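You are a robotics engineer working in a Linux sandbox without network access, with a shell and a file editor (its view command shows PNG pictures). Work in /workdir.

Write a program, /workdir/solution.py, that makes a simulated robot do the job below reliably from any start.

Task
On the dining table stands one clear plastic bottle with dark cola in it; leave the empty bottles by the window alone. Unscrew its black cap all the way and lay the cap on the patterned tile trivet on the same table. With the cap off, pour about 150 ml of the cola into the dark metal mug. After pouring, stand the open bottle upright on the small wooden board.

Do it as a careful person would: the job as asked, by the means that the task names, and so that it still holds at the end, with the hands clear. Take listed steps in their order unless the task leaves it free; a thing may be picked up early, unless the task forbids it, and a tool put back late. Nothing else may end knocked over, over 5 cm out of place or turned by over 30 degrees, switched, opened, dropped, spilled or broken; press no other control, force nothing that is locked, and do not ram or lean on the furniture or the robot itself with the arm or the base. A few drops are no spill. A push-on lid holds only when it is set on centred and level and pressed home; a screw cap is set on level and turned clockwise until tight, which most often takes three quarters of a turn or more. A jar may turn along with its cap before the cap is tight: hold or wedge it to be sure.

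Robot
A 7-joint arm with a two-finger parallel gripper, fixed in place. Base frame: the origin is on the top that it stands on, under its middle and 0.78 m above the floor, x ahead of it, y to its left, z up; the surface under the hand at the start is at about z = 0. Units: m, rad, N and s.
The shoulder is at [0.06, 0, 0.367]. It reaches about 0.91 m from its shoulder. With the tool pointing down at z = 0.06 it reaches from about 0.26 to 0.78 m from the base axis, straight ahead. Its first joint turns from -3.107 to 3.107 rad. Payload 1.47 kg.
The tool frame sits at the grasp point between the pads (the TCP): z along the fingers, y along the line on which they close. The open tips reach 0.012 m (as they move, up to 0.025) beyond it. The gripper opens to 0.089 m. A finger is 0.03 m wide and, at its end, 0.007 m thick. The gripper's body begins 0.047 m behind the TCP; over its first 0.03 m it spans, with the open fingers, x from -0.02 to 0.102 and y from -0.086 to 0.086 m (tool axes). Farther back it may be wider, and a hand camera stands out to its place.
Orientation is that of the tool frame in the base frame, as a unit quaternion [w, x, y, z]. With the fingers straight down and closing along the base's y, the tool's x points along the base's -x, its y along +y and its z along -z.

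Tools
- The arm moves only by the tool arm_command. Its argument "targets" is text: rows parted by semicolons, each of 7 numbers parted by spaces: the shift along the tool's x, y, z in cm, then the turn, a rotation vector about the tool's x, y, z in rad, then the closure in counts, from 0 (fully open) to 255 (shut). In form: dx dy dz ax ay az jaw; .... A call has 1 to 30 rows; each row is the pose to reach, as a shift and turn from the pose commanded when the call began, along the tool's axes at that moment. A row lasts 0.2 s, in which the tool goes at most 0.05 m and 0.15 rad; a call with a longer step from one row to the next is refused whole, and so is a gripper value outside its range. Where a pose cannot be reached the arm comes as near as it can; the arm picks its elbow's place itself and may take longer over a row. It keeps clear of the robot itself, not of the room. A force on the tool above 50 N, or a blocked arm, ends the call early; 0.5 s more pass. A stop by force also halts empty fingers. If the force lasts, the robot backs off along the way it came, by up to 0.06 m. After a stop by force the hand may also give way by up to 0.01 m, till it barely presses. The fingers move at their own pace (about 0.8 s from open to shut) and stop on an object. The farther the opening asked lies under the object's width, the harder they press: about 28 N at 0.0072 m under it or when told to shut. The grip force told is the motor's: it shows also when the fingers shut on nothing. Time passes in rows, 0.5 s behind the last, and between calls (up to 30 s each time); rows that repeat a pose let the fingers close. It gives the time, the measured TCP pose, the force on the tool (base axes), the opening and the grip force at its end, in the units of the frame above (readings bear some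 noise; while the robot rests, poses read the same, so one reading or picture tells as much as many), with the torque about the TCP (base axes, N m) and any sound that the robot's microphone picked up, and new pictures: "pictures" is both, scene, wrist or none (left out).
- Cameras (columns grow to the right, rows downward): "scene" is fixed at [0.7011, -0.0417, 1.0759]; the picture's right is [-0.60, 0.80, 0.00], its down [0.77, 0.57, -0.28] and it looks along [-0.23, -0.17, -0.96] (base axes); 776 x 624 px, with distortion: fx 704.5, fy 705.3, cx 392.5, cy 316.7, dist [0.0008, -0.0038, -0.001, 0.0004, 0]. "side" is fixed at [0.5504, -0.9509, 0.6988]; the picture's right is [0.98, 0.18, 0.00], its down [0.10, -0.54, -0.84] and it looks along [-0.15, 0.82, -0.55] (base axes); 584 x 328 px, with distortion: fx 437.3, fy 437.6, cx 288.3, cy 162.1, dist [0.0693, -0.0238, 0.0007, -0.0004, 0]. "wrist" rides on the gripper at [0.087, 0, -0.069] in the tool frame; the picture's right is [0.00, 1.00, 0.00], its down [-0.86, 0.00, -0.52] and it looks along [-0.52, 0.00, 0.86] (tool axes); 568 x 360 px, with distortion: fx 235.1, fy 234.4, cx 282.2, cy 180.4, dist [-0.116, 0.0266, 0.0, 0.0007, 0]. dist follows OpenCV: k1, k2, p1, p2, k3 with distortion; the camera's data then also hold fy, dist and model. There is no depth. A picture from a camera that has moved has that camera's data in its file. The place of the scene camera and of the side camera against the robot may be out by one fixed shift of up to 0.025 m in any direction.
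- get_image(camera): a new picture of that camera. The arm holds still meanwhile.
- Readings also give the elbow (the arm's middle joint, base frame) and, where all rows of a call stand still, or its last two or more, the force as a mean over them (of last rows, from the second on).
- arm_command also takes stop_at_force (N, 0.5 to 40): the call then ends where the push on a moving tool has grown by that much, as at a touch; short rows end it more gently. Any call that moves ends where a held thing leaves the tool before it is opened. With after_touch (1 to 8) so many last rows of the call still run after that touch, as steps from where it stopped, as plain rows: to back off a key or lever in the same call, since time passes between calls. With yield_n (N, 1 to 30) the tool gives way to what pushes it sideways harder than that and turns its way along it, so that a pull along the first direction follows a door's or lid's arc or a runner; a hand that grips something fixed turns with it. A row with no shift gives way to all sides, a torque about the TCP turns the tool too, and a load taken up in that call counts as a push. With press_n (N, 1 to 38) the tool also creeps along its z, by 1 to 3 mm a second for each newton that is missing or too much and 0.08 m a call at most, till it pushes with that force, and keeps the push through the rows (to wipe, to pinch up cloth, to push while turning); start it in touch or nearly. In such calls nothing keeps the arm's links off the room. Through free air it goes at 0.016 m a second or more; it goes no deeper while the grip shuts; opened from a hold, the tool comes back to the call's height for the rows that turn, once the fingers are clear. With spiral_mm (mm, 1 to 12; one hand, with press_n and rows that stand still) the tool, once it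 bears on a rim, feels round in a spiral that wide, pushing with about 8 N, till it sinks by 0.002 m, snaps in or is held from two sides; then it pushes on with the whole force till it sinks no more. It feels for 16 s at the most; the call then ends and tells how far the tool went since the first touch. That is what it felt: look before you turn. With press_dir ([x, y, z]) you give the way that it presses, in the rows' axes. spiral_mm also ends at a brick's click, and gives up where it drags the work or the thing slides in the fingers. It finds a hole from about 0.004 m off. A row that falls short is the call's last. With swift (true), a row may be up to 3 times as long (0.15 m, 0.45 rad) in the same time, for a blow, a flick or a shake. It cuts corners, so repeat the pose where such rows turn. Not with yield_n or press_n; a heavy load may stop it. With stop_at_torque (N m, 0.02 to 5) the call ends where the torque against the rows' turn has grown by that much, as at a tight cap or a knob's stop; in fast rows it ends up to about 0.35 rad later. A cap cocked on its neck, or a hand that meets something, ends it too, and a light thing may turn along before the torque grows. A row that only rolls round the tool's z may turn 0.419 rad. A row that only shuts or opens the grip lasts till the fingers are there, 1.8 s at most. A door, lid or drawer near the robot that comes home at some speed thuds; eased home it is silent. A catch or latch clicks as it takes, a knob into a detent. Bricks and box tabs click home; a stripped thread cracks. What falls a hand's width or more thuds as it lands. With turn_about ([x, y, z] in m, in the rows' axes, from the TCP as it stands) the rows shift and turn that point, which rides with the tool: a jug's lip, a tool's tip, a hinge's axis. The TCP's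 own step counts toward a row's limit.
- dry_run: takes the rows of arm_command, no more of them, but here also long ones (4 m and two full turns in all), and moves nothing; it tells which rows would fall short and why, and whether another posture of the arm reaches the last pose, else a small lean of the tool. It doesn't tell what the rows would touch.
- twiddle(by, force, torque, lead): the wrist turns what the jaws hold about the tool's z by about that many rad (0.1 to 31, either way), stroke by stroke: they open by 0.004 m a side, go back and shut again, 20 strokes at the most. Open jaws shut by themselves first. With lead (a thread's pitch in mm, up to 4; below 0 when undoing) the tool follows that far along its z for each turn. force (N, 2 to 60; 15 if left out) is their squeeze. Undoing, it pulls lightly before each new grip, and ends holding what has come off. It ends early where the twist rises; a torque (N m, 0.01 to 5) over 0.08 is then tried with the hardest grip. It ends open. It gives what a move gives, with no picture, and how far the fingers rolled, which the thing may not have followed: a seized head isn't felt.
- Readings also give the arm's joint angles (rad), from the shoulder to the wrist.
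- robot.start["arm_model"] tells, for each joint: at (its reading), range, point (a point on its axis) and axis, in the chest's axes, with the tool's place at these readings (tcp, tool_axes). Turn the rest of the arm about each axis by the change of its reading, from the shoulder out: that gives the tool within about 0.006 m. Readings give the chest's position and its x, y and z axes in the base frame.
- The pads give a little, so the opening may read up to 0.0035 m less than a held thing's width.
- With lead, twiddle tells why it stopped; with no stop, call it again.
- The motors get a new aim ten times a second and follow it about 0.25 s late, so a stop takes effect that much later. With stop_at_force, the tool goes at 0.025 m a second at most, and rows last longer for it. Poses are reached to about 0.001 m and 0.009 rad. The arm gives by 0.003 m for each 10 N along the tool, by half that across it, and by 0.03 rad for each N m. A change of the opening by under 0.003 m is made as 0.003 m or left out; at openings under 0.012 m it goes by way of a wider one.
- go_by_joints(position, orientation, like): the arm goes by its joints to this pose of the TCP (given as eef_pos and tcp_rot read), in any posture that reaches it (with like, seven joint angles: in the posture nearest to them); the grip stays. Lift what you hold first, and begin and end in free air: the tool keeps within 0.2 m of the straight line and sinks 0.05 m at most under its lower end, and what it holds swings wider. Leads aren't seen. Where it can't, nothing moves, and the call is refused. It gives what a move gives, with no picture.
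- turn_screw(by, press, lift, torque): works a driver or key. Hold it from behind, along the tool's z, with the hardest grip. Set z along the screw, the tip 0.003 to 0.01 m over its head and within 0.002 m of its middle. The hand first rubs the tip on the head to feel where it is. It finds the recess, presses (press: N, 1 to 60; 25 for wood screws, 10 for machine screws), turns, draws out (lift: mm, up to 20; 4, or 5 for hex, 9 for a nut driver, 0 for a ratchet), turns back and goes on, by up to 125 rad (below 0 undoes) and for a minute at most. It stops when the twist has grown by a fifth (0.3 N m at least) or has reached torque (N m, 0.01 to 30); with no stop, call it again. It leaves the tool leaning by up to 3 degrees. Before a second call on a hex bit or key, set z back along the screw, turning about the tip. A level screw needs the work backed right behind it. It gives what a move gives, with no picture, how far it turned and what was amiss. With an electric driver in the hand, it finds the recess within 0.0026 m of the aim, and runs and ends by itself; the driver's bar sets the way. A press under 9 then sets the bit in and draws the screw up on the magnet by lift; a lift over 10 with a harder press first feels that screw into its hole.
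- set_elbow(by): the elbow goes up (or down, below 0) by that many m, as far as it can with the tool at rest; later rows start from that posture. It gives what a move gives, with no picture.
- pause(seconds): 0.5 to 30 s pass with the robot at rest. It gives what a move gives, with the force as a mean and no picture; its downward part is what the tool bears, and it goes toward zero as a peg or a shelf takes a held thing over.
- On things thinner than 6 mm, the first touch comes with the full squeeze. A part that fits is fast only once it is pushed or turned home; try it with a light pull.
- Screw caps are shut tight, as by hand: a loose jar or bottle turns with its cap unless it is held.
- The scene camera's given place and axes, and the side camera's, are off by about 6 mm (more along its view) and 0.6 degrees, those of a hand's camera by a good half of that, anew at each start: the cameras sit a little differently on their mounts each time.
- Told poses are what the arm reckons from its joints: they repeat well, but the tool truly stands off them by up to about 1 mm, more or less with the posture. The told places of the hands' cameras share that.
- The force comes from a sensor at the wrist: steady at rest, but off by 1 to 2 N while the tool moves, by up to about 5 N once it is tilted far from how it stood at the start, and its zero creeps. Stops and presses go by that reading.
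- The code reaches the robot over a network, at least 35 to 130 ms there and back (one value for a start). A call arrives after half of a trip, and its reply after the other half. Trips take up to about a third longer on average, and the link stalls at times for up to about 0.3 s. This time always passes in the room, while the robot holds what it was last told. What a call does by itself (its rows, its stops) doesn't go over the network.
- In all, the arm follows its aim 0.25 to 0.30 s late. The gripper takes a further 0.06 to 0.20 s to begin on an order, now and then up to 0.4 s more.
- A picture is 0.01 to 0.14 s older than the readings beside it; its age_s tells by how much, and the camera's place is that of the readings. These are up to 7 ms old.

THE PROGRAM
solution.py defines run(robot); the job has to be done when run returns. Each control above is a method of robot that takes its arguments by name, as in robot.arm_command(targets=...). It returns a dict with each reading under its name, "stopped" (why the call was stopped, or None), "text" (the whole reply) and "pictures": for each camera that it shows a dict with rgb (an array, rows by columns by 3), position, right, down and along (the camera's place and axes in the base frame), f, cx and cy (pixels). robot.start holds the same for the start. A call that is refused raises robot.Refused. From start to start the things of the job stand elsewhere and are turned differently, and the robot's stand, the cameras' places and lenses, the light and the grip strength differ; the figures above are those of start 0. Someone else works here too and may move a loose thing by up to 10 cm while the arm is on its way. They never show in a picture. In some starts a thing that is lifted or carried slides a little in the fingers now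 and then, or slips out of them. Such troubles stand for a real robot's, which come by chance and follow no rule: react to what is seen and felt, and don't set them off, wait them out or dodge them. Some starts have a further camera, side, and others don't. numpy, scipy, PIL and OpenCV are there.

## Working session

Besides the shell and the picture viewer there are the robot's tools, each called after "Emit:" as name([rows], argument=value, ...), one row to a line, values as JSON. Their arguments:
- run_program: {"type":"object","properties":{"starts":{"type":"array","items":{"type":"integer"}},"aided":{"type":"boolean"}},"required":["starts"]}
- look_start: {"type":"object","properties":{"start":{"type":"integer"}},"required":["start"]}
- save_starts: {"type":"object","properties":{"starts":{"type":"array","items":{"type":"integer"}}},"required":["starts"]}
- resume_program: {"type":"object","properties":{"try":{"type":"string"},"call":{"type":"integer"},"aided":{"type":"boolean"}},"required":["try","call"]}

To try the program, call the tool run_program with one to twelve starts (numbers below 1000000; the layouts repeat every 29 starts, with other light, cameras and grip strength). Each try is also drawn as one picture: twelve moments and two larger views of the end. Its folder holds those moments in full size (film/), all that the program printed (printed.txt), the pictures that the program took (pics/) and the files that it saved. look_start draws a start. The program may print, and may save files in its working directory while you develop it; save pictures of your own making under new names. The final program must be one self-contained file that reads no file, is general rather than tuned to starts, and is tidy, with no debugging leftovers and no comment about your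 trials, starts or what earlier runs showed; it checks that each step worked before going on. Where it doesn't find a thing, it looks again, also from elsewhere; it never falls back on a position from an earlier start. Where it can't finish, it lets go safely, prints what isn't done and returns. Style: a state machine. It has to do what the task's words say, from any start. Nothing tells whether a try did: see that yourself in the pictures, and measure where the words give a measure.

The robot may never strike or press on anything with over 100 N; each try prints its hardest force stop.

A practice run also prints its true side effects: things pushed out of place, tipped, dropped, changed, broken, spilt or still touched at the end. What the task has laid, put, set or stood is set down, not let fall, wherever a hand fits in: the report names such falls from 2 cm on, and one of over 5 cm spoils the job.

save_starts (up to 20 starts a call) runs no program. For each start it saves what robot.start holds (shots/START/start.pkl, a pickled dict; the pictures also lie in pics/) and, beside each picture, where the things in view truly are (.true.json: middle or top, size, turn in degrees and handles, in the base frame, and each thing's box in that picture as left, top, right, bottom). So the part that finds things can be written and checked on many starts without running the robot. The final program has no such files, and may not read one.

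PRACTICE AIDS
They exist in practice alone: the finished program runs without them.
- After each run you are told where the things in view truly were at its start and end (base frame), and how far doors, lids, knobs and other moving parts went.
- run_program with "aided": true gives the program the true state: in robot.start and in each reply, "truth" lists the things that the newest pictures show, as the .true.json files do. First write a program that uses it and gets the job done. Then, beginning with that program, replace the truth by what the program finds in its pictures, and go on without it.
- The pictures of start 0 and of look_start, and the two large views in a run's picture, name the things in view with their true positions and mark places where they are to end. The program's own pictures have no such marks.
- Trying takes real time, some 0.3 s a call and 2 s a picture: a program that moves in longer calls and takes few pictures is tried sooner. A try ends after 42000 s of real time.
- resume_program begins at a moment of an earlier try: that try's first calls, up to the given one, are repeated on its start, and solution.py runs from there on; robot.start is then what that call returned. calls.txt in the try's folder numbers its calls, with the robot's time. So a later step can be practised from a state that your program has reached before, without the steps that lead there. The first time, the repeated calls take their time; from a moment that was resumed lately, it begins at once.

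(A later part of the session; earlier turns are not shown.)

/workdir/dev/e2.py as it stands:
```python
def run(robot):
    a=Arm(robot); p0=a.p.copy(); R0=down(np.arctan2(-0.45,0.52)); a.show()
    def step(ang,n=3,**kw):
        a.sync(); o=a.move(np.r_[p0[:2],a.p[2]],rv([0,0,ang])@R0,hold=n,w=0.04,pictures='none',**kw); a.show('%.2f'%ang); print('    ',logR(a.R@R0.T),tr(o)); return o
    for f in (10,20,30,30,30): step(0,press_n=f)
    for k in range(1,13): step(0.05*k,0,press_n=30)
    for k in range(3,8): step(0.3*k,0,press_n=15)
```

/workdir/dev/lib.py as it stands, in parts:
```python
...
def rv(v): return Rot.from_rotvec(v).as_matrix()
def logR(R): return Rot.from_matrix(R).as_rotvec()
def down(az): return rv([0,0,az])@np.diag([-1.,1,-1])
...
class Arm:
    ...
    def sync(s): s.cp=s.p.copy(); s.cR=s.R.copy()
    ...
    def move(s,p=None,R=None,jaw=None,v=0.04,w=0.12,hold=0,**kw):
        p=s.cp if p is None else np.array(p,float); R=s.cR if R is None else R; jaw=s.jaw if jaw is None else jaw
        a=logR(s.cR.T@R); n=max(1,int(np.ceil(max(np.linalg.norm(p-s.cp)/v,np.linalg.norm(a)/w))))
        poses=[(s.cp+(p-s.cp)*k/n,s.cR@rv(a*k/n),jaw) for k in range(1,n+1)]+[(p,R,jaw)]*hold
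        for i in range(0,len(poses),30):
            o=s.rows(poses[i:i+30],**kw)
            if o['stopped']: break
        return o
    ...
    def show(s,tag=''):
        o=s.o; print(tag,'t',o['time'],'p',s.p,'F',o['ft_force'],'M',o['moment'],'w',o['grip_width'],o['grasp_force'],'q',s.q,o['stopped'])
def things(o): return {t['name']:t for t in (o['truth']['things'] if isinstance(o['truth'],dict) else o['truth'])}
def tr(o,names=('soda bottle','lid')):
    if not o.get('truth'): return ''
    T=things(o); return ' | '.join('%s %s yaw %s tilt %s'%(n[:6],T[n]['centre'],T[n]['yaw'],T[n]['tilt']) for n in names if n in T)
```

View /workdir/view/a.png

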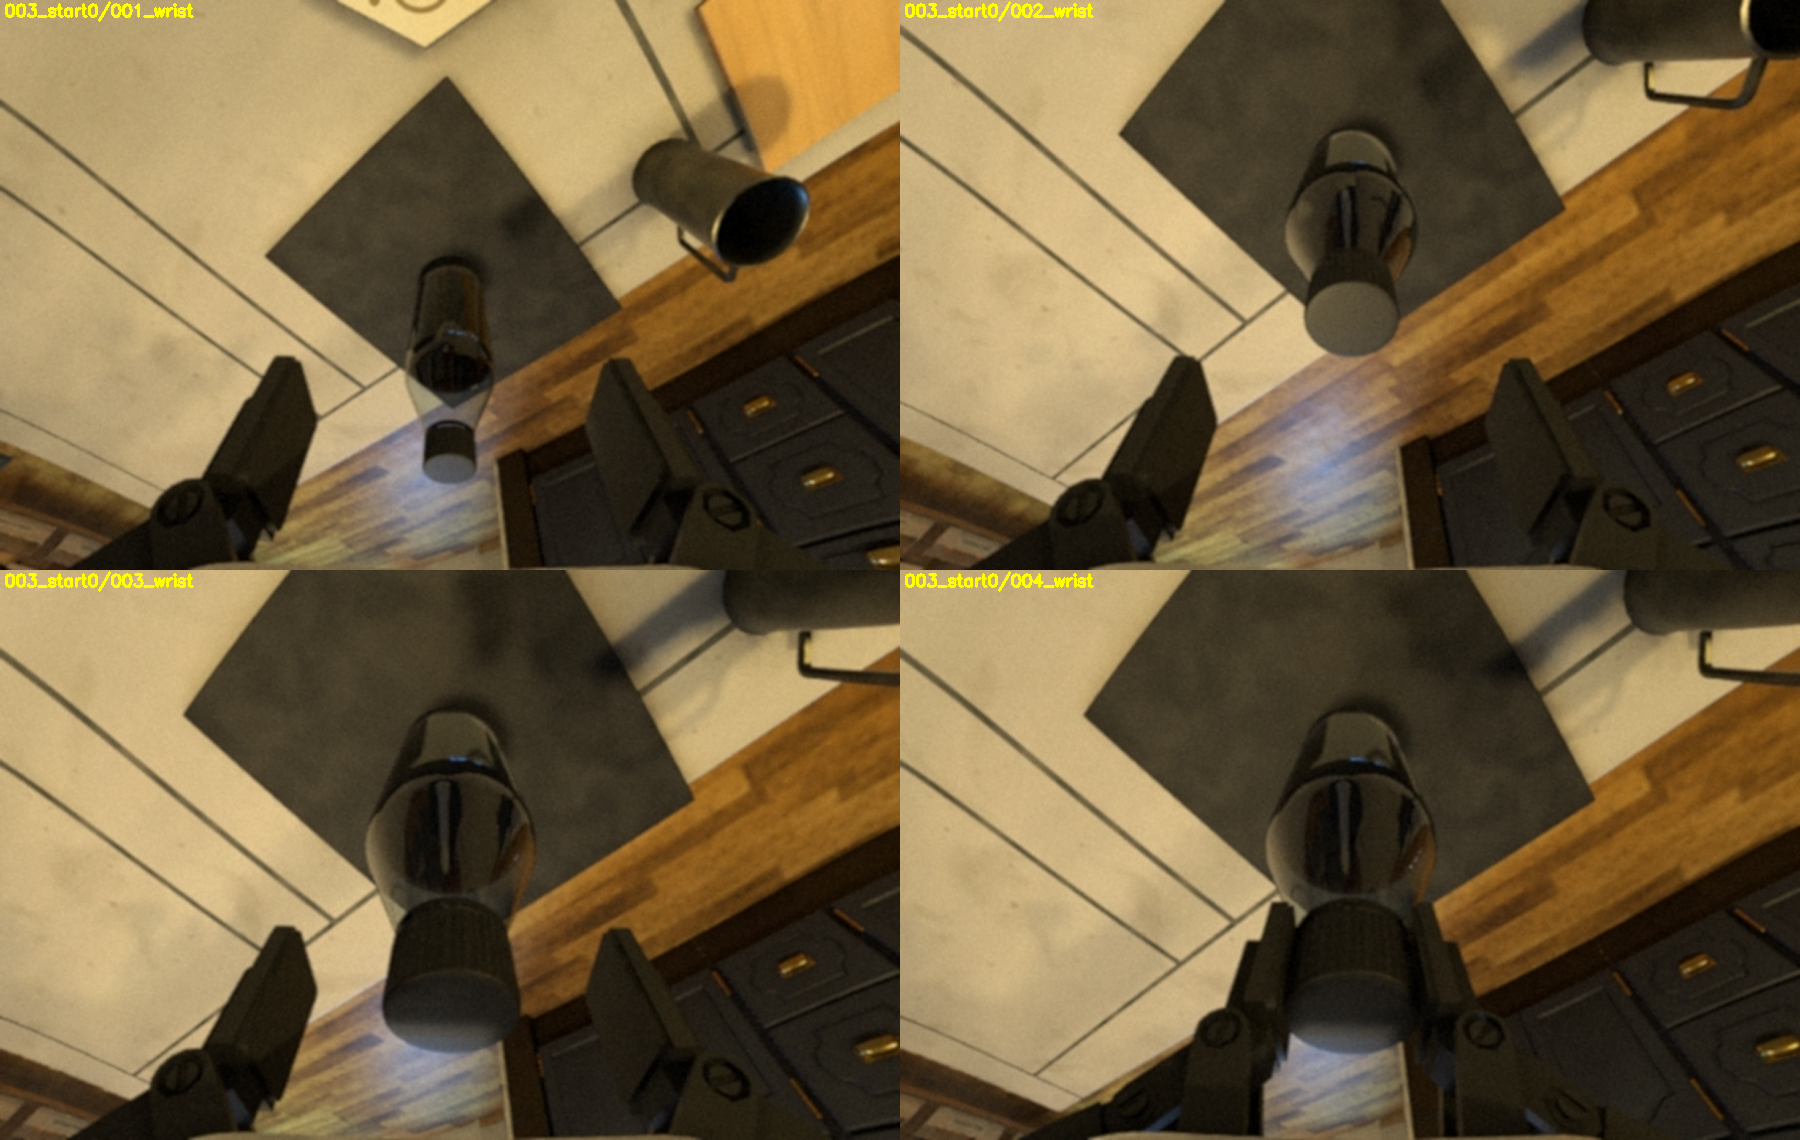

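```bash
cd /workdir; head -24 runs/004_start0/printed.txt | cut -c1-200; sed -i 's/a=Arm(robot); p0/a=Arm(robot); a.jaw=255; p0/' dev/e2.py; cat dev/lib.py dev/e2.py > solution.py
```

```text
 t 7.2 p [ 0.5801 -0.4496  0.2482] F [-0.1, -0.1, 0.2] M [-0.02, 0.01, -0.02] w 0.0371 27.8 q [-0.51   0.922 -0.41   0.946  0.332  1.328  3.005] None
0.00 t 8.7 p [ 0.5801 -0.4495  0.2481] F [0.1, -0.2, 0.0] M [0.02, 0.01, 0.0] w 0.0887 0.1 q [-0.51   0.922 -0.41   0.946  0.332  1.328  3.005] None
     [-0.0019  0.0007  0.0003] soda b [0.58, -0.45, 0.129] yaw 0.0 tilt 0 | lid [0.58, -0.45, 0.245] yaw 0.0 tilt 0
0.00 t 10.2 p [ 0.5799 -0.4498  0.2238] F [-0.1, 0.0, 0.1] M [0.0, -0.01, 0.0] w 0.0887 0.2 q [-0.506  0.935 -0.403  0.991  0.344  1.271  2.995] None
     [ 0.0049 -0.004   0.0003] soda b [0.58, -0.45, 0.129] yaw 0.0 tilt 0 | lid [0.58, -0.45, 0.245] yaw 0.0 tilt 0
0.00 t 11.7 p [ 0.5816 -0.4516  0.2098] F [-2.6, 1.5, 12.0] M [0.03, 0.0, 0.0] w 0.0887 0.0 q [-0.497  0.949 -0.407  1.014  0.346  1.229  2.993] None
     [-0.0091 -0.0073  0.0003] soda b [0.581, -0.451, 0.129] yaw 0.0 tilt 0 | lid [0.582, -0.451, 0.245] yaw 0.0 tilt 0
0.00 t 13.1 p [ 0.5824 -0.4521  0.2095] F [-4.1, 2.9, 28.3] M [0.06, 0.04, 0.0] w 0.0887 0.0 q [-0.497  0.951 -0.407  1.014  0.349  1.223  2.99 ] None
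     [-0.0124 -0.0103  0.0028] soda b [0.581, -0.451, 0.129] yaw 0.0 tilt 1 | lid [0.582, -0.451, 0.245] yaw 0.0 tilt 1
0.00 t 14.6 p [ 0.5805 -0.4503  0.2093] F [-4.0, 1.6, 29.4] M [-0.02, -0.1, 0.03] w 0.0887 0.0 q [-0.496  0.948 -0.408  1.018  0.349  1.23   2.995] None
     [-0.0033 -0.003  -0.0016] soda b [0.58, -0.45, 0.129] yaw 0.0 tilt 0 | lid [0.58, -0.45, 0.244] yaw 0.0 tilt 0
0.05 t 15.7 p [ 0.5801 -0.4508  0.2093] F [-2.9, 0.4, 28.7] M [-0.03, -0.11, -0.24] w 0.0887 0.1 q [-0.506  0.951 -0.4    1.009  0.346  1.239  2.951] None
     [ 0.0012 -0.0026  0.0408] soda b [0.58, -0.451, 0.129] yaw 2.0 tilt 0 | lid [0.58, -0.451, 0.244] yaw 2.0 tilt 0
0.10 t 16.8 p [ 0.5806 -0.4508  0.2093] F [0.9, -4.1, 28.3] M [0.19, 0.05, -0.17] w 0.0887 0.0 q [-0.51   0.955 -0.393  1.     0.335  1.243  2.901] None
     [0.     0.     0.0996] soda b [0.581, -0.451, 0.129] yaw 4.0 tilt 0 | lid [0.581, -0.451, 0.245] yaw 5.0 tilt 0
0.15 t 17.8 p [ 0.5817 -0.449   0.2095] F [2.8, -4.1, 29.0] M [0.13, 0.06, -0.25] w 0.0887 0.1 q [-0.51   0.955 -0.384  0.998  0.326  1.244  2.854] None
     [0.0007 0.0019 0.1521] soda b [0.582, -0.45, 0.129] yaw 7.0 tilt 0 | lid [0.582, -0.449, 0.245] yaw 8.0 tilt 0
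0.20 t 18.9 p [ 0.5816 -0.448   0.2095] F [4.6, -3.4, 29.2] M [0.16, 0.15, -0.04] w 0.0887 0.2 q [-0.51   0.939 -0.375  1.025  0.321  1.225  2.801] None
     [-0.0033 -0.0031  0.2059] soda b [0.582, -0.448, 0.129] yaw 10.0 tilt 0 | lid [0.581, -0.448, 0.245] yaw 11.0 tilt 1
0.25 t 19.9 p [ 0.582  -0.4469  0.2095] F [6.2, 1.0, 29.7] M [0.0, 0.24, -0.08] w 0.0887 0.1 q [-0.511  0.942 -0.37   1.016  0.312  1.232  2.766] None
     [-0.0038  0.0014  0.2472] soda b [0.583, -0.447, 0.129] yaw 12.0 tilt 0 | lid [0.582, -0.447, 0.245] yaw 14.0 tilt 0
0.30 t 21.0 p [ 0.5802 -0.4489  0.2097] F [3.1, 3.8, 31.7] M [-0.05, 0.07, -0.12] w 0.0887 0.0 q [-0.522  0.941 -0.36   1.016  0.307  1.232  2.709] None
     [ 0.0012 -0.0026  0.3005] soda b [0.581, -0.447, 0.129] yaw 15.0 tilt 1 | lid [0.58, -0.449, 0.245] yaw 17.0 tilt 1
0.35 t 22.1 p [ 0.5796 -0.4494  0.2097] F [2.0, 4.0, 30.8] M [-0.03, 0.03, -0.06] w 0.0887 0.0 q [-0.529  0.942 -0.349  1.011  0.302  1.237  2.658] None
```

Emit:
resume_program(try="runs/003_start0", call=4, aided=true)

```text
start 0: the program ran to its end; ended at 40 s after 22 calls; force stops 0; side effects: soda bottle is still touched; soda bottle/cap is still touched; picture: runs/005_start0/film.png
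truly, at the start (base frame, m): soda bottle middle [0.58, -0.45, 0.129], turned 0.0 degrees; middle pewter measure middle [0.642, -0.183, 0.075], turned -31.0 degrees; small board middle [0.6, -0.01, 0.006], turned 0.0 degrees; lid middle [0.58, -0.45, 0.245], turned 0.0 degrees; tile trivet middle [0.28, -0.23, 0.008], turned 22.0 degrees
truly, at the end (base frame, m): soda bottle middle [0.574, -0.447, 0.13], turned 114.0 degrees; middle pewter measure middle [0.642, -0.183, 0.075], turned -31.0 degrees; small board middle [0.6, -0.01, 0.006], turned 0.0 degrees; lid middle [0.581, -0.448, 0.246], turned 114.0 degrees; rubber drip mat middle [0.58, -0.45, 0.003], turned 0.0 degrees; tile trivet middle [0.28, -0.23, 0.008], turned 22.0 degrees
.579, -0.45, 0.245] yaw 19.0 tilt 0
0.45 t 24.1 p [ 0.5784 -0.451   0.2471] F [-4.4, 3.5, 30.8] M [0.41, 0.14, 0.04] w 0.0371 27.8 q [-0.548  0.925 -0.342  0.927  0.278  1.335  2.58 ] None
     [0.0033 0.0031 0.4485] soda b [0.578, -0.451, 0.129] yaw 22.0 tilt 0 | lid [0.579, -0.451, 0.245] yaw 22.0 tilt 0
0.50 t 25.1 p [ 0.5793 -0.4511  0.2471] F [-5.0, 1.1, 30.4] M [0.36, 0.18, 0.04] w 0.0371 28.2 q [-0.545  0.915 -0.337  0.946  0.269  1.316  2.534] None
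     [-0.0057  0.0021  0.4969] soda b [0.578, -0.452, 0.129] yaw 25.0 tilt 1 | lid [0.58, -0.451, 0.245] yaw 25.0 tilt 1
0.55 t 26.2 p [ 0.5789 -0.4519  0.247 ] F [-4.2, -1.6, 30.0] M [0.11, 0.12, 0.02] w 0.0371 27.5 q [-0.548  0.908 -0.33   0.958  0.264  1.304  2.48 ] None
     [-0.0102  0.0016  0.5512] soda b [0.578, -0.453, 0.129] yaw 28.0 tilt 1 | lid [0.58, -0.452, 0.245] yaw 28.0 tilt 1
0.60 t 27.4 p [ 0.5805 -0.4518  0.2472] F [-4.0, -3.6, 28.5] M [-0.39, 0.06, -0.03] w 0.0371 28.1 q [-0.55   0.913 -0.325  0.948  0.253  1.307  2.443] None
     [-0.0121  0.0024  0.5953] soda b [0.58, -0.453, 0.129] yaw 30.0 tilt 1 | lid [0.581, -0.452, 0.245] yaw 31.0 tilt 1
0.90 t 29.7 p [ 0.5826 -0.4491  0.2476] F [2.8, -6.7, 14.6] M [-1.01, -0.44, 0.0] w 0.0371 27.1 q [-0.571  0.904 -0.274  0.953  0.216  1.3    2.15 ] None
     [-0.0104  0.0017  0.9057] soda b [0.584, -0.451, 0.13] yaw 48.0 tilt 1 | lid [0.583, -0.449, 0.245] yaw 48.0 tilt 1
1.20 t 32.0 p [ 0.584  -0.4446  0.2474] F [5.2, -1.5, 15.1] M [-0.68, -0.47, 0.12] w 0.0371 27.9 q [-0.597  0.901 -0.218  0.948  0.188  1.311  1.864] None
     [ 0.0023 -0.0122  1.2086] soda b [0.586, -0.445, 0.13] yaw 66.0 tilt 1 | lid [0.584, -0.444, 0.245] yaw 66.0 tilt 1
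1.50 t 34.4 p [ 0.5785 -0.4457  0.2481] F [1.6, 3.8, 15.6] M [0.03, -0.36, 0.04] w 0.0371 27.5 q [-0.634  0.913 -0.171  0.913  0.154  1.353  1.581] None
     [ 0.0294 -0.0156  1.4991] soda b [0.579, -0.442, 0.13] yaw 82.0 tilt 2 | lid [0.578, -0.446, 0.246] yaw 82.0 tilt 2
1.80 t 37.3 p [ 0.575  -0.4497  0.2415] F [-1.1, 2.3, 8.1] M [0.13, 0.16, 0.0] w 0.0411 28.1 q [-0.648  0.909 -0.136  0.935  0.105  1.326  1.306] None
     [0.0271 0.007  1.791 ] soda b [0.574, -0.442, 0.13] yaw 96.0 tilt 2 | lid [0.578, -0.445, 0.245] yaw 97.0 tilt 2
2.10 t 39.5 p [ 0.5786 -0.4527  0.2426] F [-4.2, 0.5, 15.7] M [0.12, 0.49, 0.0] w 0.0408 28.1 q [-0.665  0.906 -0.094  0.939  0.059  1.302  1.019] None
     [0.0068 0.0181 2.0971] soda b [0.574, -0.447, 0.13] yaw 114.0 tilt 3 | lid [0.581, -0.448, 0.246] yaw 114.0 tilt 3
```

```bash
cd /workdir; head -28 runs/005_start0/printed.txt | cut -c1-200
```

```text
 t 7.2 p [ 0.5801 -0.4496  0.2482] F [-0.1, -0.1, 0.2] M [-0.02, 0.01, -0.02] w 0.0371 27.8 q [-0.51   0.922 -0.41   0.946  0.332  1.328  3.005] None
0.00 t 8.7 p [ 0.5805 -0.4499  0.2483] F [-2.5, 2.1, 10.0] M [0.17, 0.2, 0.0] w 0.0371 28.2 q [-0.51   0.925 -0.41   0.941  0.332  1.33   3.005] None
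     [-0.0019  0.0007  0.0003] soda b [0.58, -0.45, 0.129] yaw 0.0 tilt 0 | lid [0.58, -0.45, 0.245] yaw 0.0 tilt 0
0.00 t 10.2 p [ 0.5812 -0.4505  0.2484] F [-3.5, 3.0, 18.9] M [0.25, 0.32, 0.01] w 0.0371 28.0 q [-0.508  0.923 -0.41   0.944  0.333  1.321  3.004] None
     [-0.0065 -0.0061  0.0028] soda b [0.581, -0.451, 0.129] yaw 0.0 tilt 0 | lid [0.581, -0.451, 0.245] yaw 0.0 tilt 0
0.00 t 11.6 p [ 0.5817 -0.4515  0.2484] F [-3.9, 3.3, 28.9] M [0.13, 0.18, -0.01] w 0.0371 28.4 q [-0.51   0.925 -0.41   0.944  0.337  1.318  3.007] None
     [-0.0061 -0.0105 -0.0016] soda b [0.581, -0.451, 0.129] yaw 0.0 tilt 1 | lid [0.582, -0.452, 0.245] yaw 0.0 tilt 1
0.00 t 13.1 p [ 0.5813 -0.4505  0.2481] F [-3.3, 2.5, 29.7] M [-0.08, -0.05, 0.01] w 0.0371 27.9 q [-0.504  0.918 -0.414  0.958  0.335  1.309  3.004] None
     [-0.0098 -0.0092  0.0003] soda b [0.581, -0.451, 0.129] yaw 0.0 tilt 0 | lid [0.582, -0.451, 0.245] yaw 0.0 tilt 0
0.00 t 14.5 p [ 0.5804 -0.45    0.248 ] F [-3.2, 2.0, 30.9] M [-0.1, -0.2, 0.0] w 0.0371 27.7 q [-0.504  0.916 -0.414  0.962  0.335  1.311  3.002] None
     [-0.0065 -0.0061  0.0028] soda b [0.58, -0.45, 0.129] yaw 0.0 tilt 0 | lid [0.581, -0.45, 0.245] yaw 0.0 tilt 0
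0.05 t 15.6 p [ 0.5796 -0.4506  0.2478] F [-2.2, 0.8, 29.2] M [-0.16, -0.03, -0.21] w 0.0371 28.0 q [-0.52   0.934 -0.403  0.923  0.332  1.342  2.969] None
     [0.0026 0.0012 0.0389] soda b [0.58, -0.451, 0.129] yaw 2.0 tilt 0 | lid [0.58, -0.451, 0.244] yaw 2.0 tilt 0
0.10 t 16.6 p [ 0.58   -0.4502  0.2473] F [1.5, -3.2, 27.4] M [-0.08, 0.03, -0.3] w 0.0371 28.3 q [-0.522  0.934 -0.396  0.922  0.323  1.34   2.92 ] None
     [0.0033 0.0031 0.0914] soda b [0.58, -0.451, 0.129] yaw 3.0 tilt 0 | lid [0.58, -0.451, 0.245] yaw 4.0 tilt 0
0.15 t 17.8 p [ 0.5807 -0.4495  0.247 ] F [0.5, -1.4, 29.3] M [-0.08, 0.09, -0.57] w 0.0371 27.8 q [-0.52   0.923 -0.389  0.944  0.318  1.323  2.871] None
     [ 0.0012 -0.0026  0.1414] soda b [0.581, -0.45, 0.129] yaw 5.0 tilt 0 | lid [0.581, -0.45, 0.245] yaw 5.0 tilt 0
0.20 t 18.8 p [ 0.5817 -0.4486  0.247 ] F [2.8, -1.7, 28.8] M [0.1, -0.07, -0.37] w 0.0371 28.3 q [-0.524  0.923 -0.379  0.939  0.307  1.325  2.806] None
     [-0.0019  0.0007  0.2122] soda b [0.582, -0.449, 0.129] yaw 9.0 tilt 0 | lid [0.582, -0.449, 0.245] yaw 9.0 tilt 0
0.25 t 19.7 p [ 0.5813 -0.4481  0.2469] F [2.6, 1.9, 29.6] M [-0.24, 0.08, -0.22] w 0.0371 27.7 q [-0.527  0.922 -0.372  0.941  0.304  1.326  2.766] None
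     [ 0.0019 -0.0007  0.2554] soda b [0.582, -0.448, 0.129] yaw 11.0 tilt 0 | lid [0.582, -0.448, 0.245] yaw 11.0 tilt 0
0.30 t 20.7 p [ 0.5799 -0.4482  0.2469] F [0.0, 4.7, 30.9] M [0.04, 0.03, -0.1] w 0.0371 27.9 q [-0.529  0.913 -0.363  0.955  0.297  1.318  2.714] None
     [ 0.0012 -0.0026  0.3064] soda b [0.58, -0.448, 0.129] yaw 14.0 tilt 0 | lid [0.58, -0.448, 0.245] yaw 14.0 tilt 0
0.35 t 21.8 p [ 0.5789 -0.4495  0.2469] F [-1.3, 5.0, 31.3] M [0.07, 0.05, 0.01] w 0.0371 28.0 q [-0.539  0.918 -0.354  0.942  0.291  1.328  2.667] None
     [ 0.0057 -0.0021  0.3554] soda b [0.579, -0.449, 0.129] yaw 16.0 tilt 0 | lid [0.579, -0.45, 0.245] yaw 17.0 tilt 0
0.40 t 23.0 p [ 0.5787 -0.4496  0.2469] F [-3.4, 4.2, 30.4] M [0.37, -0.04, 0.0] w 0.0371 28.1 q [-0.541  0.923 -0.349  0.932  0.283  1.335  2.632] None
     [0.0066 0.0061 0.3959] soda b [0.578, -0.449, 0.129] yaw 19.0 tilt 0 | lid [0.579, -0.45, 0.245] yaw 19.0 tilt 0
0.45 t 24.1 p [ 0.5784 -0.451   0.2471] F [-4.4, 3.5, 30.8] M [0.41, 0.14, 0.04] w 0.0371 27.8 q [-0.548  0.925 -0.342  0.927  0.278  1.335  2.58 ] None
```

```bash
cd /workdir; cat > dev/e2.py <<'E'
def run(robot):
    a=Arm(robot); a.jaw=255; p0=a.p.copy(); R0=down(np.arctan2(-0.45,0.52)); a.show()
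    def rep(tag): a.show(tag); print('    ',logR(a.R@R0.T),tr(a.o))
    def centre(f):
        for k in range(8):
            F=np.array(a.o['ft_force']); M=np.array(a.o['moment']); F[2]=0; M[2]=0
            a.sync(); a.move(a.p+0.0007*F,rv(0.015*M)@a.R,hold=2,press_n=f,pictures='none'); rep('c')
            if k>0 and np.hypot(*a.o['ft_force'][:2])<0.7 and abs(a.o['ft_force'][2]-f)<3: break
    centre(30)
    for k in range(4):
        a.sync(); a.move(R=a.R@rv([0,0,-0.3]),w=0.31,pictures='none'); rep('turn')
        centre(30)
E
cat dev/lib.py dev/e2.py > solution.py
```

```text
(no output)
```

Emit:
resume_program(try="runs/003_start0", call=4, aided=true)

```text
start 0: the program ran to its end; ended at 52 s after 37 calls; force stops 0; side effects: soda bottle is still touched; picture: runs/006_start0/film.png
truly, at the start (base frame, m): soda bottle middle [0.58, -0.45, 0.129], turned 0.0 degrees; middle pewter measure middle [0.642, -0.183, 0.075], turned -31.0 degrees; small board middle [0.6, -0.01, 0.006], turned 0.0 degrees; lid middle [0.58, -0.45, 0.245], turned 0.0 degrees; tile trivet middle [0.28, -0.23, 0.008], turned 22.0 degrees
truly, at the end (base frame, m): soda bottle middle [0.583, -0.447, 0.129], turned 42.0 degrees; middle pewter measure middle [0.642, -0.183, 0.075], turned -31.0 degrees; small board middle [0.6, -0.01, 0.006], turned 0.0 degrees; lid middle [0.583, -0.447, 0.245], turned 50.0 degrees; rubber drip mat middle [0.58, -0.45, 0.003], turned 0.0 degrees; tile trivet middle [0.28, -0.23, 0.008], turned 22.0 degrees
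82, -0.448, 0.245] yaw 39.0 tilt 0
turn t 42.4 p [ 0.581  -0.4472  0.2429] F [1.5, -0.5, 28.3] M [-0.17, -0.22, -0.52] w 0.0388 26.9 q [-0.583  0.866 -0.23   1.03   0.185  1.241  1.88 ] None
     [-0.0251 -0.0065  1.1838] soda b [0.583, -0.447, 0.129] yaw 41.0 tilt 0 | lid [0.583, -0.447, 0.245] yaw 49.0 tilt 0
c t 43.6 p [ 0.581  -0.4473  0.2428] F [-1.4, 0.1, 28.7] M [-0.1, -0.13, -0.21] w 0.0388 28.3 q [-0.585  0.867 -0.229  1.026  0.183  1.244  1.873] None
     [-0.0231 -0.0073  1.1921] soda b [0.583, -0.447, 0.129] yaw 42.0 tilt 0 | lid [0.583, -0.447, 0.245] yaw 50.0 tilt 0
c t 44.9 p [ 0.581  -0.4474  0.2427] F [-1.4, 2.4, 31.2] M [0.2, 0.21, -0.17] w 0.0391 28.3 q [-0.586  0.869 -0.227  1.023  0.185  1.246  1.871] None
     [-0.0211 -0.008   1.194 ] soda b [0.583, -0.447, 0.129] yaw 42.0 tilt 0 | lid [0.583, -0.447, 0.245] yaw 50.0 tilt 0
c t 46.2 p [ 0.5808 -0.4469  0.2427] F [3.1, -2.5, 28.6] M [0.01, 0.09, -0.01] w 0.0391 27.4 q [-0.585  0.864 -0.227  1.035  0.183  1.239  1.866] None
     [-0.0251 -0.0065  1.2003] soda b [0.582, -0.447, 0.129] yaw 42.0 tilt 0 | lid [0.582, -0.447, 0.245] yaw 50.0 tilt 0
c t 47.4 p [ 0.5813 -0.4473  0.2427] F [-4.3, 3.1, 31.9] M [0.08, 0.02, 0.01] w 0.0391 27.3 q [-0.586  0.871 -0.227  1.021  0.183  1.246  1.866] None
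     [-0.0211 -0.008   1.2004] soda b [0.583, -0.447, 0.129] yaw 42.0 tilt 0 | lid [0.583, -0.447, 0.245] yaw 50.0 tilt 0
c t 48.7 p [ 0.5806 -0.4464  0.2427] F [2.9, -2.8, 28.4] M [0.05, -0.07, -0.01] w 0.0391 27.8 q [-0.583  0.857 -0.229  1.045  0.183  1.23   1.864] None
     [-0.0279 -0.0078  1.2003] soda b [0.582, -0.447, 0.129] yaw 42.0 tilt 0 | lid [0.582, -0.447, 0.245] yaw 50.0 tilt 0
c t 49.9 p [ 0.5812 -0.4471  0.2425] F [-2.2, 3.2, 32.3] M [0.15, 0.18, -0.02] w 0.0391 28.1 q [-0.585  0.869 -0.227  1.025  0.185  1.244  1.866] None
     [-0.0231 -0.0073  1.2003] soda b [0.583, -0.447, 0.129] yaw 42.0 tilt 0 | lid [0.583, -0.447, 0.245] yaw 50.0 tilt 0
c t 51.2 p [ 0.5812 -0.447   0.2424] F [3.1, -2.9, 29.0] M [-0.01, -0.16, -0.07] w 0.0391 27.7 q [-0.585  0.867 -0.227  1.026  0.185  1.243  1.864] None
     [-0.0231 -0.0073  1.2003] soda b [0.583, -0.447, 0.129] yaw 42.0 tilt 0 | lid [0.583, -0.447, 0.245] yaw 50.0 tilt 0
c t 52.4 p [ 0.5812 -0.4472  0.2424] F [-4.0, 3.0, 31.9] M [-0.01, 0.03, -0.07] w 0.0391 28.3 q [-0.586  0.871 -0.227  1.021  0.187  1.248  1.864] None
     [-0.0191 -0.0088  1.2004] soda b [0.583, -0.447, 0.129] yaw 42.0 tilt 0 | lid [0.583, -0.447, 0.245] yaw 50.0 tilt 0
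```

```bash
cd /workdir; cat > dev/last.sh <<'E'
#!/bin/bash
d=$(ls -d /workdir/runs/* | tail -1); echo $d; cat $d/printed.txt
E
chmod +x dev/last.sh; dev/last.sh | sed 's/ q \[.*//' | paste - - | head -30 | cut -c1-260
```

```text
/workdir/runs/006_start0	 t 7.2 p [ 0.5801 -0.4496  0.2482] F [-0.1, -0.1, 0.2] M [-0.02, 0.01, -0.02] w 0.0371 27.8
c t 8.5 p [ 0.5818 -0.4511  0.2484] F [-3.5, 3.3, 21.2] M [0.24, 0.3, 0.01] w 0.0371 27.9	     [-0.0091 -0.0073  0.0028] soda b [0.581, -0.451, 0.129] yaw 0.0 tilt 1 | lid [0.582, -0.452, 0.245] yaw 0.0 tilt 0
c t 10.0 p [ 0.5809 -0.4505  0.2484] F [-4.1, 3.4, 28.7] M [0.16, 0.15, 0.03] w 0.0371 27.4	     [-0.0119 -0.0148  0.0047] soda b [0.581, -0.451, 0.129] yaw 0.0 tilt 0 | lid [0.581, -0.451, 0.245] yaw 0.0 tilt 0
c t 11.2 p [ 0.5798 -0.4494  0.2481] F [0.3, 0.2, 28.7] M [0.05, 0.04, 0.11] w 0.0371 27.5	     [-0.0177 -0.019   0.0028] soda b [0.58, -0.45, 0.129] yaw 0.0 tilt 0 | lid [0.58, -0.45, 0.244] yaw 0.0 tilt 0
turn t 12.1 p [ 0.5794 -0.4495  0.2467] F [0.8, 0.8, 27.7] M [-0.01, 0.07, -0.27] w 0.0377 27.7	     [-0.0159 -0.0198  0.2923] soda b [0.58, -0.45, 0.129] yaw 5.0 tilt 0 | lid [0.58, -0.45, 0.245] yaw 13.0 tilt 0
c t 13.4 p [ 0.5794 -0.4495  0.2467] F [-0.8, 0.9, 30.7] M [0.04, 0.07, -0.23] w 0.0377 27.8	     [-0.0152 -0.0179  0.2942] soda b [0.58, -0.45, 0.129] yaw 5.0 tilt 0 | lid [0.58, -0.45, 0.245] yaw 13.0 tilt 0
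c t 14.6 p [ 0.5794 -0.4495  0.2466] F [1.1, -1.1, 29.9] M [0.13, -0.07, -0.28] w 0.0377 28.0	     [-0.0178 -0.0191  0.2962] soda b [0.58, -0.45, 0.129] yaw 5.0 tilt 0 | lid [0.58, -0.45, 0.245] yaw 13.0 tilt 0
c t 15.9 p [ 0.5794 -0.4495  0.2466] F [-1.5, 1.9, 31.1] M [0.02, 0.14, 0.03] w 0.0377 27.6	     [-0.0178 -0.0191  0.2962] soda b [0.58, -0.45, 0.129] yaw 5.0 tilt 0 | lid [0.58, -0.45, 0.245] yaw 13.0 tilt 0
c t 17.1 p [ 0.5794 -0.4494  0.2466] F [0.9, -1.0, 30.0] M [-0.03, 0.05, -0.12] w 0.0377 27.7	     [-0.0178 -0.0191  0.2981] soda b [0.58, -0.45, 0.129] yaw 5.0 tilt 0 | lid [0.58, -0.45, 0.245] yaw 13.0 tilt 0
c t 18.4 p [ 0.5794 -0.4494  0.2466] F [-2.0, 1.8, 31.4] M [0.3, -0.06, -0.06] w 0.0377 28.1	     [-0.0178 -0.0191  0.2981] soda b [0.58, -0.45, 0.129] yaw 5.0 tilt 0 | lid [0.58, -0.45, 0.245] yaw 13.0 tilt 0
c t 19.6 p [ 0.5794 -0.4494  0.2466] F [2.8, -3.2, 28.7] M [-0.16, -0.05, 0.03] w 0.0377 27.7	     [-0.019  -0.0165  0.3005] soda b [0.58, -0.45, 0.129] yaw 5.0 tilt 0 | lid [0.58, -0.45, 0.245] yaw 13.0 tilt 0
c t 20.9 p [ 0.5796 -0.4495  0.2466] F [-2.6, 2.5, 30.2] M [-0.18, 0.18, -0.01] w 0.0377 27.9	     [-0.0124 -0.0104  0.3005] soda b [0.58, -0.45, 0.129] yaw 5.0 tilt 0 | lid [0.58, -0.45, 0.245] yaw 13.0 tilt 0
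c t 22.2 p [ 0.5794 -0.4494  0.2466] F [3.0, -3.4, 28.7] M [0.06, -0.09, 0.01] w 0.0377 28.0	     [-0.0183 -0.0146  0.3005] soda b [0.58, -0.45, 0.129] yaw 5.0 tilt 0 | lid [0.58, -0.45, 0.245] yaw 13.0 tilt 0
turn t 23.1 p [ 0.58   -0.4472  0.2454] F [0.1, 2.0, 29.2] M [-0.01, 0.06, -0.25] w 0.0381 28.0	     [-0.0223 -0.0134  0.5952] soda b [0.581, -0.448, 0.129] yaw 19.0 tilt 0 | lid [0.581, -0.448, 0.245] yaw 26.0 tilt 0
c t 24.4 p [ 0.58   -0.4471  0.2453] F [1.4, -0.6, 29.0] M [-0.05, 0.07, -0.12] w 0.0381 27.5	     [-0.023  -0.0153  0.5972] soda b [0.581, -0.448, 0.129] yaw 19.0 tilt 0 | lid [0.581, -0.448, 0.245] yaw 26.0 tilt 0
c t 25.6 p [ 0.58   -0.4472  0.2453] F [-2.3, 2.9, 31.3] M [-0.03, 0.03, -0.08] w 0.0381 27.9	     [-0.023  -0.0153  0.5972] soda b [0.581, -0.448, 0.129] yaw 19.0 tilt 0 | lid [0.581, -0.448, 0.245] yaw 27.0 tilt 0
c t 26.9 p [ 0.5797 -0.4465  0.2456] F [3.0, -3.3, 29.1] M [0.13, -0.18, -0.02] w 0.0381 27.9	     [-0.0249 -0.0146  0.5992] soda b [0.581, -0.447, 0.129] yaw 19.0 tilt 0 | lid [0.581, -0.447, 0.245] yaw 27.0 tilt 0
c t 28.2 p [ 0.5801 -0.4472  0.2452] F [-3.3, 2.3, 32.2] M [0.13, -0.04, -0.05] w 0.0384 27.4	     [-0.0164 -0.0091  0.6012] soda b [0.581, -0.448, 0.129] yaw 19.0 tilt 0 | lid [0.581, -0.448, 0.245] yaw 27.0 tilt 0
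c t 29.4 p [ 0.58   -0.4471  0.2452] F [3.6, -3.0, 28.8] M [0.05, 0.0, 0.0] w 0.0384 27.6	     [-0.0216 -0.0115  0.6012] soda b [0.581, -0.448, 0.129] yaw 19.0 tilt 0 | lid [0.581, -0.448, 0.245] yaw 27.0 tilt 0
c t 30.7 p [ 0.5804 -0.4475  0.2453] F [-3.0, 3.8, 31.3] M [-0.03, -0.02, 0.02] w 0.0384 28.1	     [-0.019  -0.0103  0.6032] soda b [0.581, -0.448, 0.129] yaw 19.0 tilt 0 | lid [0.581, -0.448, 0.245] yaw 27.0 tilt 0
c t 31.9 p [ 0.5797 -0.4467  0.2456] F [3.5, -3.2, 28.2] M [-0.01, 0.03, 0.02] w 0.0384 27.5	     [-0.0216 -0.0115  0.6032] soda b [0.581, -0.447, 0.129] yaw 19.0 tilt 0 | lid [0.581, -0.447, 0.245] yaw 27.0 tilt 0
c t 33.2 p [ 0.5801 -0.447   0.2451] F [-3.5, 2.6, 32.2] M [-0.01, 0.08, 0.0] w 0.0384 28.0	     [-0.0183 -0.0084  0.6012] soda b [0.581, -0.448, 0.129] yaw 19.0 tilt 0 | lid [0.581, -0.448, 0.245] yaw 27.0 tilt 0
turn t 34.0 p [ 0.5812 -0.4476  0.2442] F [0.1, 1.2, 29.2] M [-0.03, 0.0, -0.25] w 0.0388 28.1	     [-0.0179 -0.0066  0.8956] soda b [0.582, -0.448, 0.129] yaw 31.0 tilt 0 | lid [0.582, -0.448, 0.245] yaw 39.0 tilt 0
c t 35.3 p [ 0.5812 -0.4476  0.2442] F [0.6, -1.1, 29.5] M [0.06, 0.01, -0.19] w 0.0388 28.1	     [-0.0179 -0.0066  0.8956] soda b [0.582, -0.448, 0.129] yaw 31.0 tilt 0 | lid [0.582, -0.448, 0.245] yaw 39.0 tilt 0
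c t 36.5 p [ 0.5813 -0.4476  0.2442] F [-2.5, 2.0, 30.3] M [-0.13, -0.03, -0.1] w 0.0388 27.7	     [-0.0172 -0.0046  0.8995] soda b [0.582, -0.448, 0.129] yaw 31.0 tilt 0 | lid [0.582, -0.448, 0.245] yaw 39.0 tilt 0
c t 37.8 p [ 0.581  -0.4473  0.2441] F [3.1, -2.6, 29.8] M [0.11, -0.04, 0.0] w 0.0388 28.1	     [-0.0232 -0.009   0.9017] soda b [0.582, -0.448, 0.129] yaw 32.0 tilt 0 | lid [0.582, -0.448, 0.245] yaw 39.0 tilt 0
c t 39.0 p [ 0.5812 -0.4475  0.2441] F [-2.1, 0.7, 30.2] M [0.32, -0.03, 0.02] w 0.0388 28.1	     [-0.0198 -0.0059  0.9015] soda b [0.582, -0.448, 0.129] yaw 32.0 tilt 0 | lid [0.582, -0.448, 0.245] yaw 39.0 tilt 0
c t 40.3 p [ 0.581  -0.4475  0.244 ] F [0.7, 0.1, 29.2] M [-0.18, 0.0, 0.08] w 0.0388 28.2	     [-0.022  -0.0117  0.9037] soda b [0.582, -0.448, 0.129] yaw 32.0 tilt 0 | lid [0.582, -0.448, 0.245] yaw 39.0 tilt 0
c t 41.5 p [ 0.581  -0.4475  0.244 ] F [0.1, 0.6, 30.2] M [-0.26, -0.12, 0.03] w 0.0388 27.5	     [-0.0247 -0.0129  0.9057] soda b [0.582, -0.448, 0.129] yaw 32.0 tilt 0 | lid [0.582, -0.448, 0.245] yaw 39.0 tilt 0
turn t 42.4 p [ 0.581  -0.4472  0.2429] F [1.5, -0.5, 28.3] M [-0.17, -0.22, -0.52] w 0.0388 26.9	     [-0.0251 -0.0065  1.1838] soda b [0.583, -0.447, 0.129] yaw 41.0 tilt 0 | lid [0.583, -0.447, 0.245] yaw 49.0 tilt 0
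```

```bash
cd /workdir; cat > dev/e2.py <<'E'
def run(robot):
    a=Arm(robot); p0=a.p.copy(); R0=down(np.arctan2(-0.45,0.52)); a.show()
    def rep(tag): a.show(tag); print('    ',logR(a.R@R0.T),tr(a.o))
    a.move([0.58,-0.45,0.258],R0,pictures='none'); a.move(jaw=255,pictures='wrist'); rep('grip')
    def centre(f):
        for k in range(6):
            F=np.array(a.o['ft_force']); M=np.array(a.o['moment']); F[2]=0; M[2]=0
            a.sync(); a.move(a.p+0.0004*F,rv(0.01*M)@a.R,hold=2,press_n=f,pictures='none'); rep('c')
            if np.hypot(*a.o['ft_force'][:2])<1.5 and abs(a.o['ft_force'][2]-f)<3: break
    centre(25)
    for k in range(3):
        a.sync(); a.move(R=a.R@rv([0,0,-0.3]),w=0.31,pictures='none'); rep('turn')
        centre(25)
    centre(10)
    for k in range(3):
        a.sync(); a.move(R=a.R@rv([0,0,-0.3]),w=0.31,pictures='none'); rep('turn')
    centre(2)
    for k in range(4):
        a.sync(); a.move(R=a.R@rv([0,0,-0.6]),w=0.31,press_n=2,pictures='none'); rep('turn')
    a.move(pictures='wrist')
E
cat dev/lib.py dev/e2.py > solution.py
```

```text
(no output)
```

Emit:
resume_program(try="runs/003_start0", call=3, aided=true)

```text
start 0: the program ran to its end; ended at 41 s after 30 calls; force stops 0; side effects: soda bottle/cap is still touched; picture: runs/007_start0/film.png
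truly, at the start (base frame, m): soda bottle middle [0.58, -0.45, 0.129], turned 0.0 degrees; middle pewter measure middle [0.642, -0.183, 0.075], turned -31.0 degrees; small board middle [0.6, -0.01, 0.006], turned 0.0 degrees; lid middle [0.58, -0.45, 0.245], turned 0.0 degrees; tile trivet middle [0.28, -0.23, 0.008], turned 22.0 degrees
truly, at the end (base frame, m): soda bottle middle [0.581, -0.449, 0.129], turned 4.0 degrees; middle pewter measure middle [0.642, -0.183, 0.075], turned -31.0 degrees; small board middle [0.6, -0.01, 0.006], turned 0.0 degrees; lid middle [0.58, -0.449, 0.247], turned -118.0 degrees; rubber drip mat middle [0.58, -0.45, 0.003], turned 0.0 degrees; tile trivet middle [0.28, -0.23, 0.008], turned 22.0 degrees
yaw 1.0 tilt 0 | lid [0.58, -0.45, 0.246] yaw 103.0 tilt 0
c t 30.6 p [ 0.5799 -0.4492  0.2577] F [2.1, -1.2, 3.2] M [-0.02, -0.39, -0.03] w 0.0377 28.0 q [-0.651  0.873 -0.131  0.958  0.119  1.307  1.292] None
     [-0.0137 -0.017   1.7972] soda b [0.58, -0.45, 0.129] yaw 1.0 tilt 0 | lid [0.58, -0.449, 0.246] yaw 103.0 tilt 0
c t 31.9 p [ 0.5802 -0.4496  0.2578] F [1.3, -1.0, 2.7] M [0.03, -0.37, -0.03] w 0.0377 27.8 q [-0.653  0.88  -0.129  0.944  0.12   1.316  1.292] None
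     [-0.0094 -0.0186  1.7972] soda b [0.58, -0.45, 0.129] yaw 1.0 tilt 0 | lid [0.58, -0.45, 0.246] yaw 103.0 tilt 0
c t 33.1 p [ 0.5801 -0.4492  0.2578] F [1.4, -0.7, 2.4] M [0.05, -0.28, -0.04] w 0.0377 27.4 q [-0.656  0.876 -0.127  0.953  0.126  1.311  1.29 ] None
     [-0.0126 -0.0272  1.7972] soda b [0.58, -0.45, 0.129] yaw 1.0 tilt 0 | lid [0.58, -0.449, 0.246] yaw 103.0 tilt 0
c t 34.4 p [ 0.5801 -0.4496  0.2577] F [2.1, -0.9, 2.6] M [0.04, -0.32, -0.04] w 0.0377 28.2 q [-0.658  0.878 -0.126  0.948  0.127  1.314  1.288] None
     [-0.0104 -0.028   1.7972] soda b [0.58, -0.45, 0.129] yaw 1.0 tilt 0 | lid [0.58, -0.45, 0.246] yaw 104.0 tilt 0
c t 35.6 p [ 0.5801 -0.4498  0.2577] F [0.8, -0.9, 2.8] M [0.02, -0.32, -0.03] w 0.0377 27.8 q [-0.656  0.88  -0.127  0.944  0.127  1.314  1.29 ] None
     [-0.0104 -0.028   1.7955] soda b [0.58, -0.45, 0.129] yaw 1.0 tilt 0 | lid [0.58, -0.45, 0.246] yaw 104.0 tilt 0
turn t 36.7 p [ 0.5801 -0.4492  0.2582] F [1.0, -0.5, 3.3] M [0.19, 0.0, -0.03] w 0.0377 27.8 q [-0.705  0.895 -0.033  0.909  0.054  1.342  0.714] None
     [-0.0054 -0.0365  2.4028] soda b [0.58, -0.45, 0.129] yaw 1.0 tilt 0 | lid [0.58, -0.449, 0.246] yaw 138.0 tilt 0
turn t 37.8 p [ 0.5794 -0.4492  0.2585] F [0.4, -0.6, 2.7] M [0.16, 0.17, -0.01] w 0.0377 28.1 q [-0.745  0.895  0.054  0.909 -0.023  1.344  0.152] None
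     [-0.0115 -0.031   2.9964] soda b [0.58, -0.449, 0.129] yaw 2.0 tilt 0 | lid [0.58, -0.449, 0.247] yaw 173.0 tilt 0
turn t 38.9 p [ 0.5797 -0.449   0.2588] F [1.2, -0.1, 2.2] M [-0.05, 0.26, -0.01] w 0.0377 28.4 q [-0.789  0.895  0.145  0.913 -0.098  1.344 -0.422] None
     [ 0.0154  0.0178 -2.6808] soda b [0.581, -0.449, 0.129] yaw 3.0 tilt 0 | lid [0.58, -0.449, 0.247] yaw -152.0 tilt 0
turn t 40.0 p [ 0.58   -0.4489  0.2596] F [0.6, 0.3, 3.1] M [0.03, 0.28, -0.03] w 0.0377 27.3 q [-0.833  0.904  0.234  0.908 -0.169  1.353 -0.991] None
     [ 0.0181  0.0139 -2.0844] soda b [0.58, -0.449, 0.129] yaw 3.0 tilt 0 | lid [0.58, -0.449, 0.247] yaw -118.0 tilt 0
```

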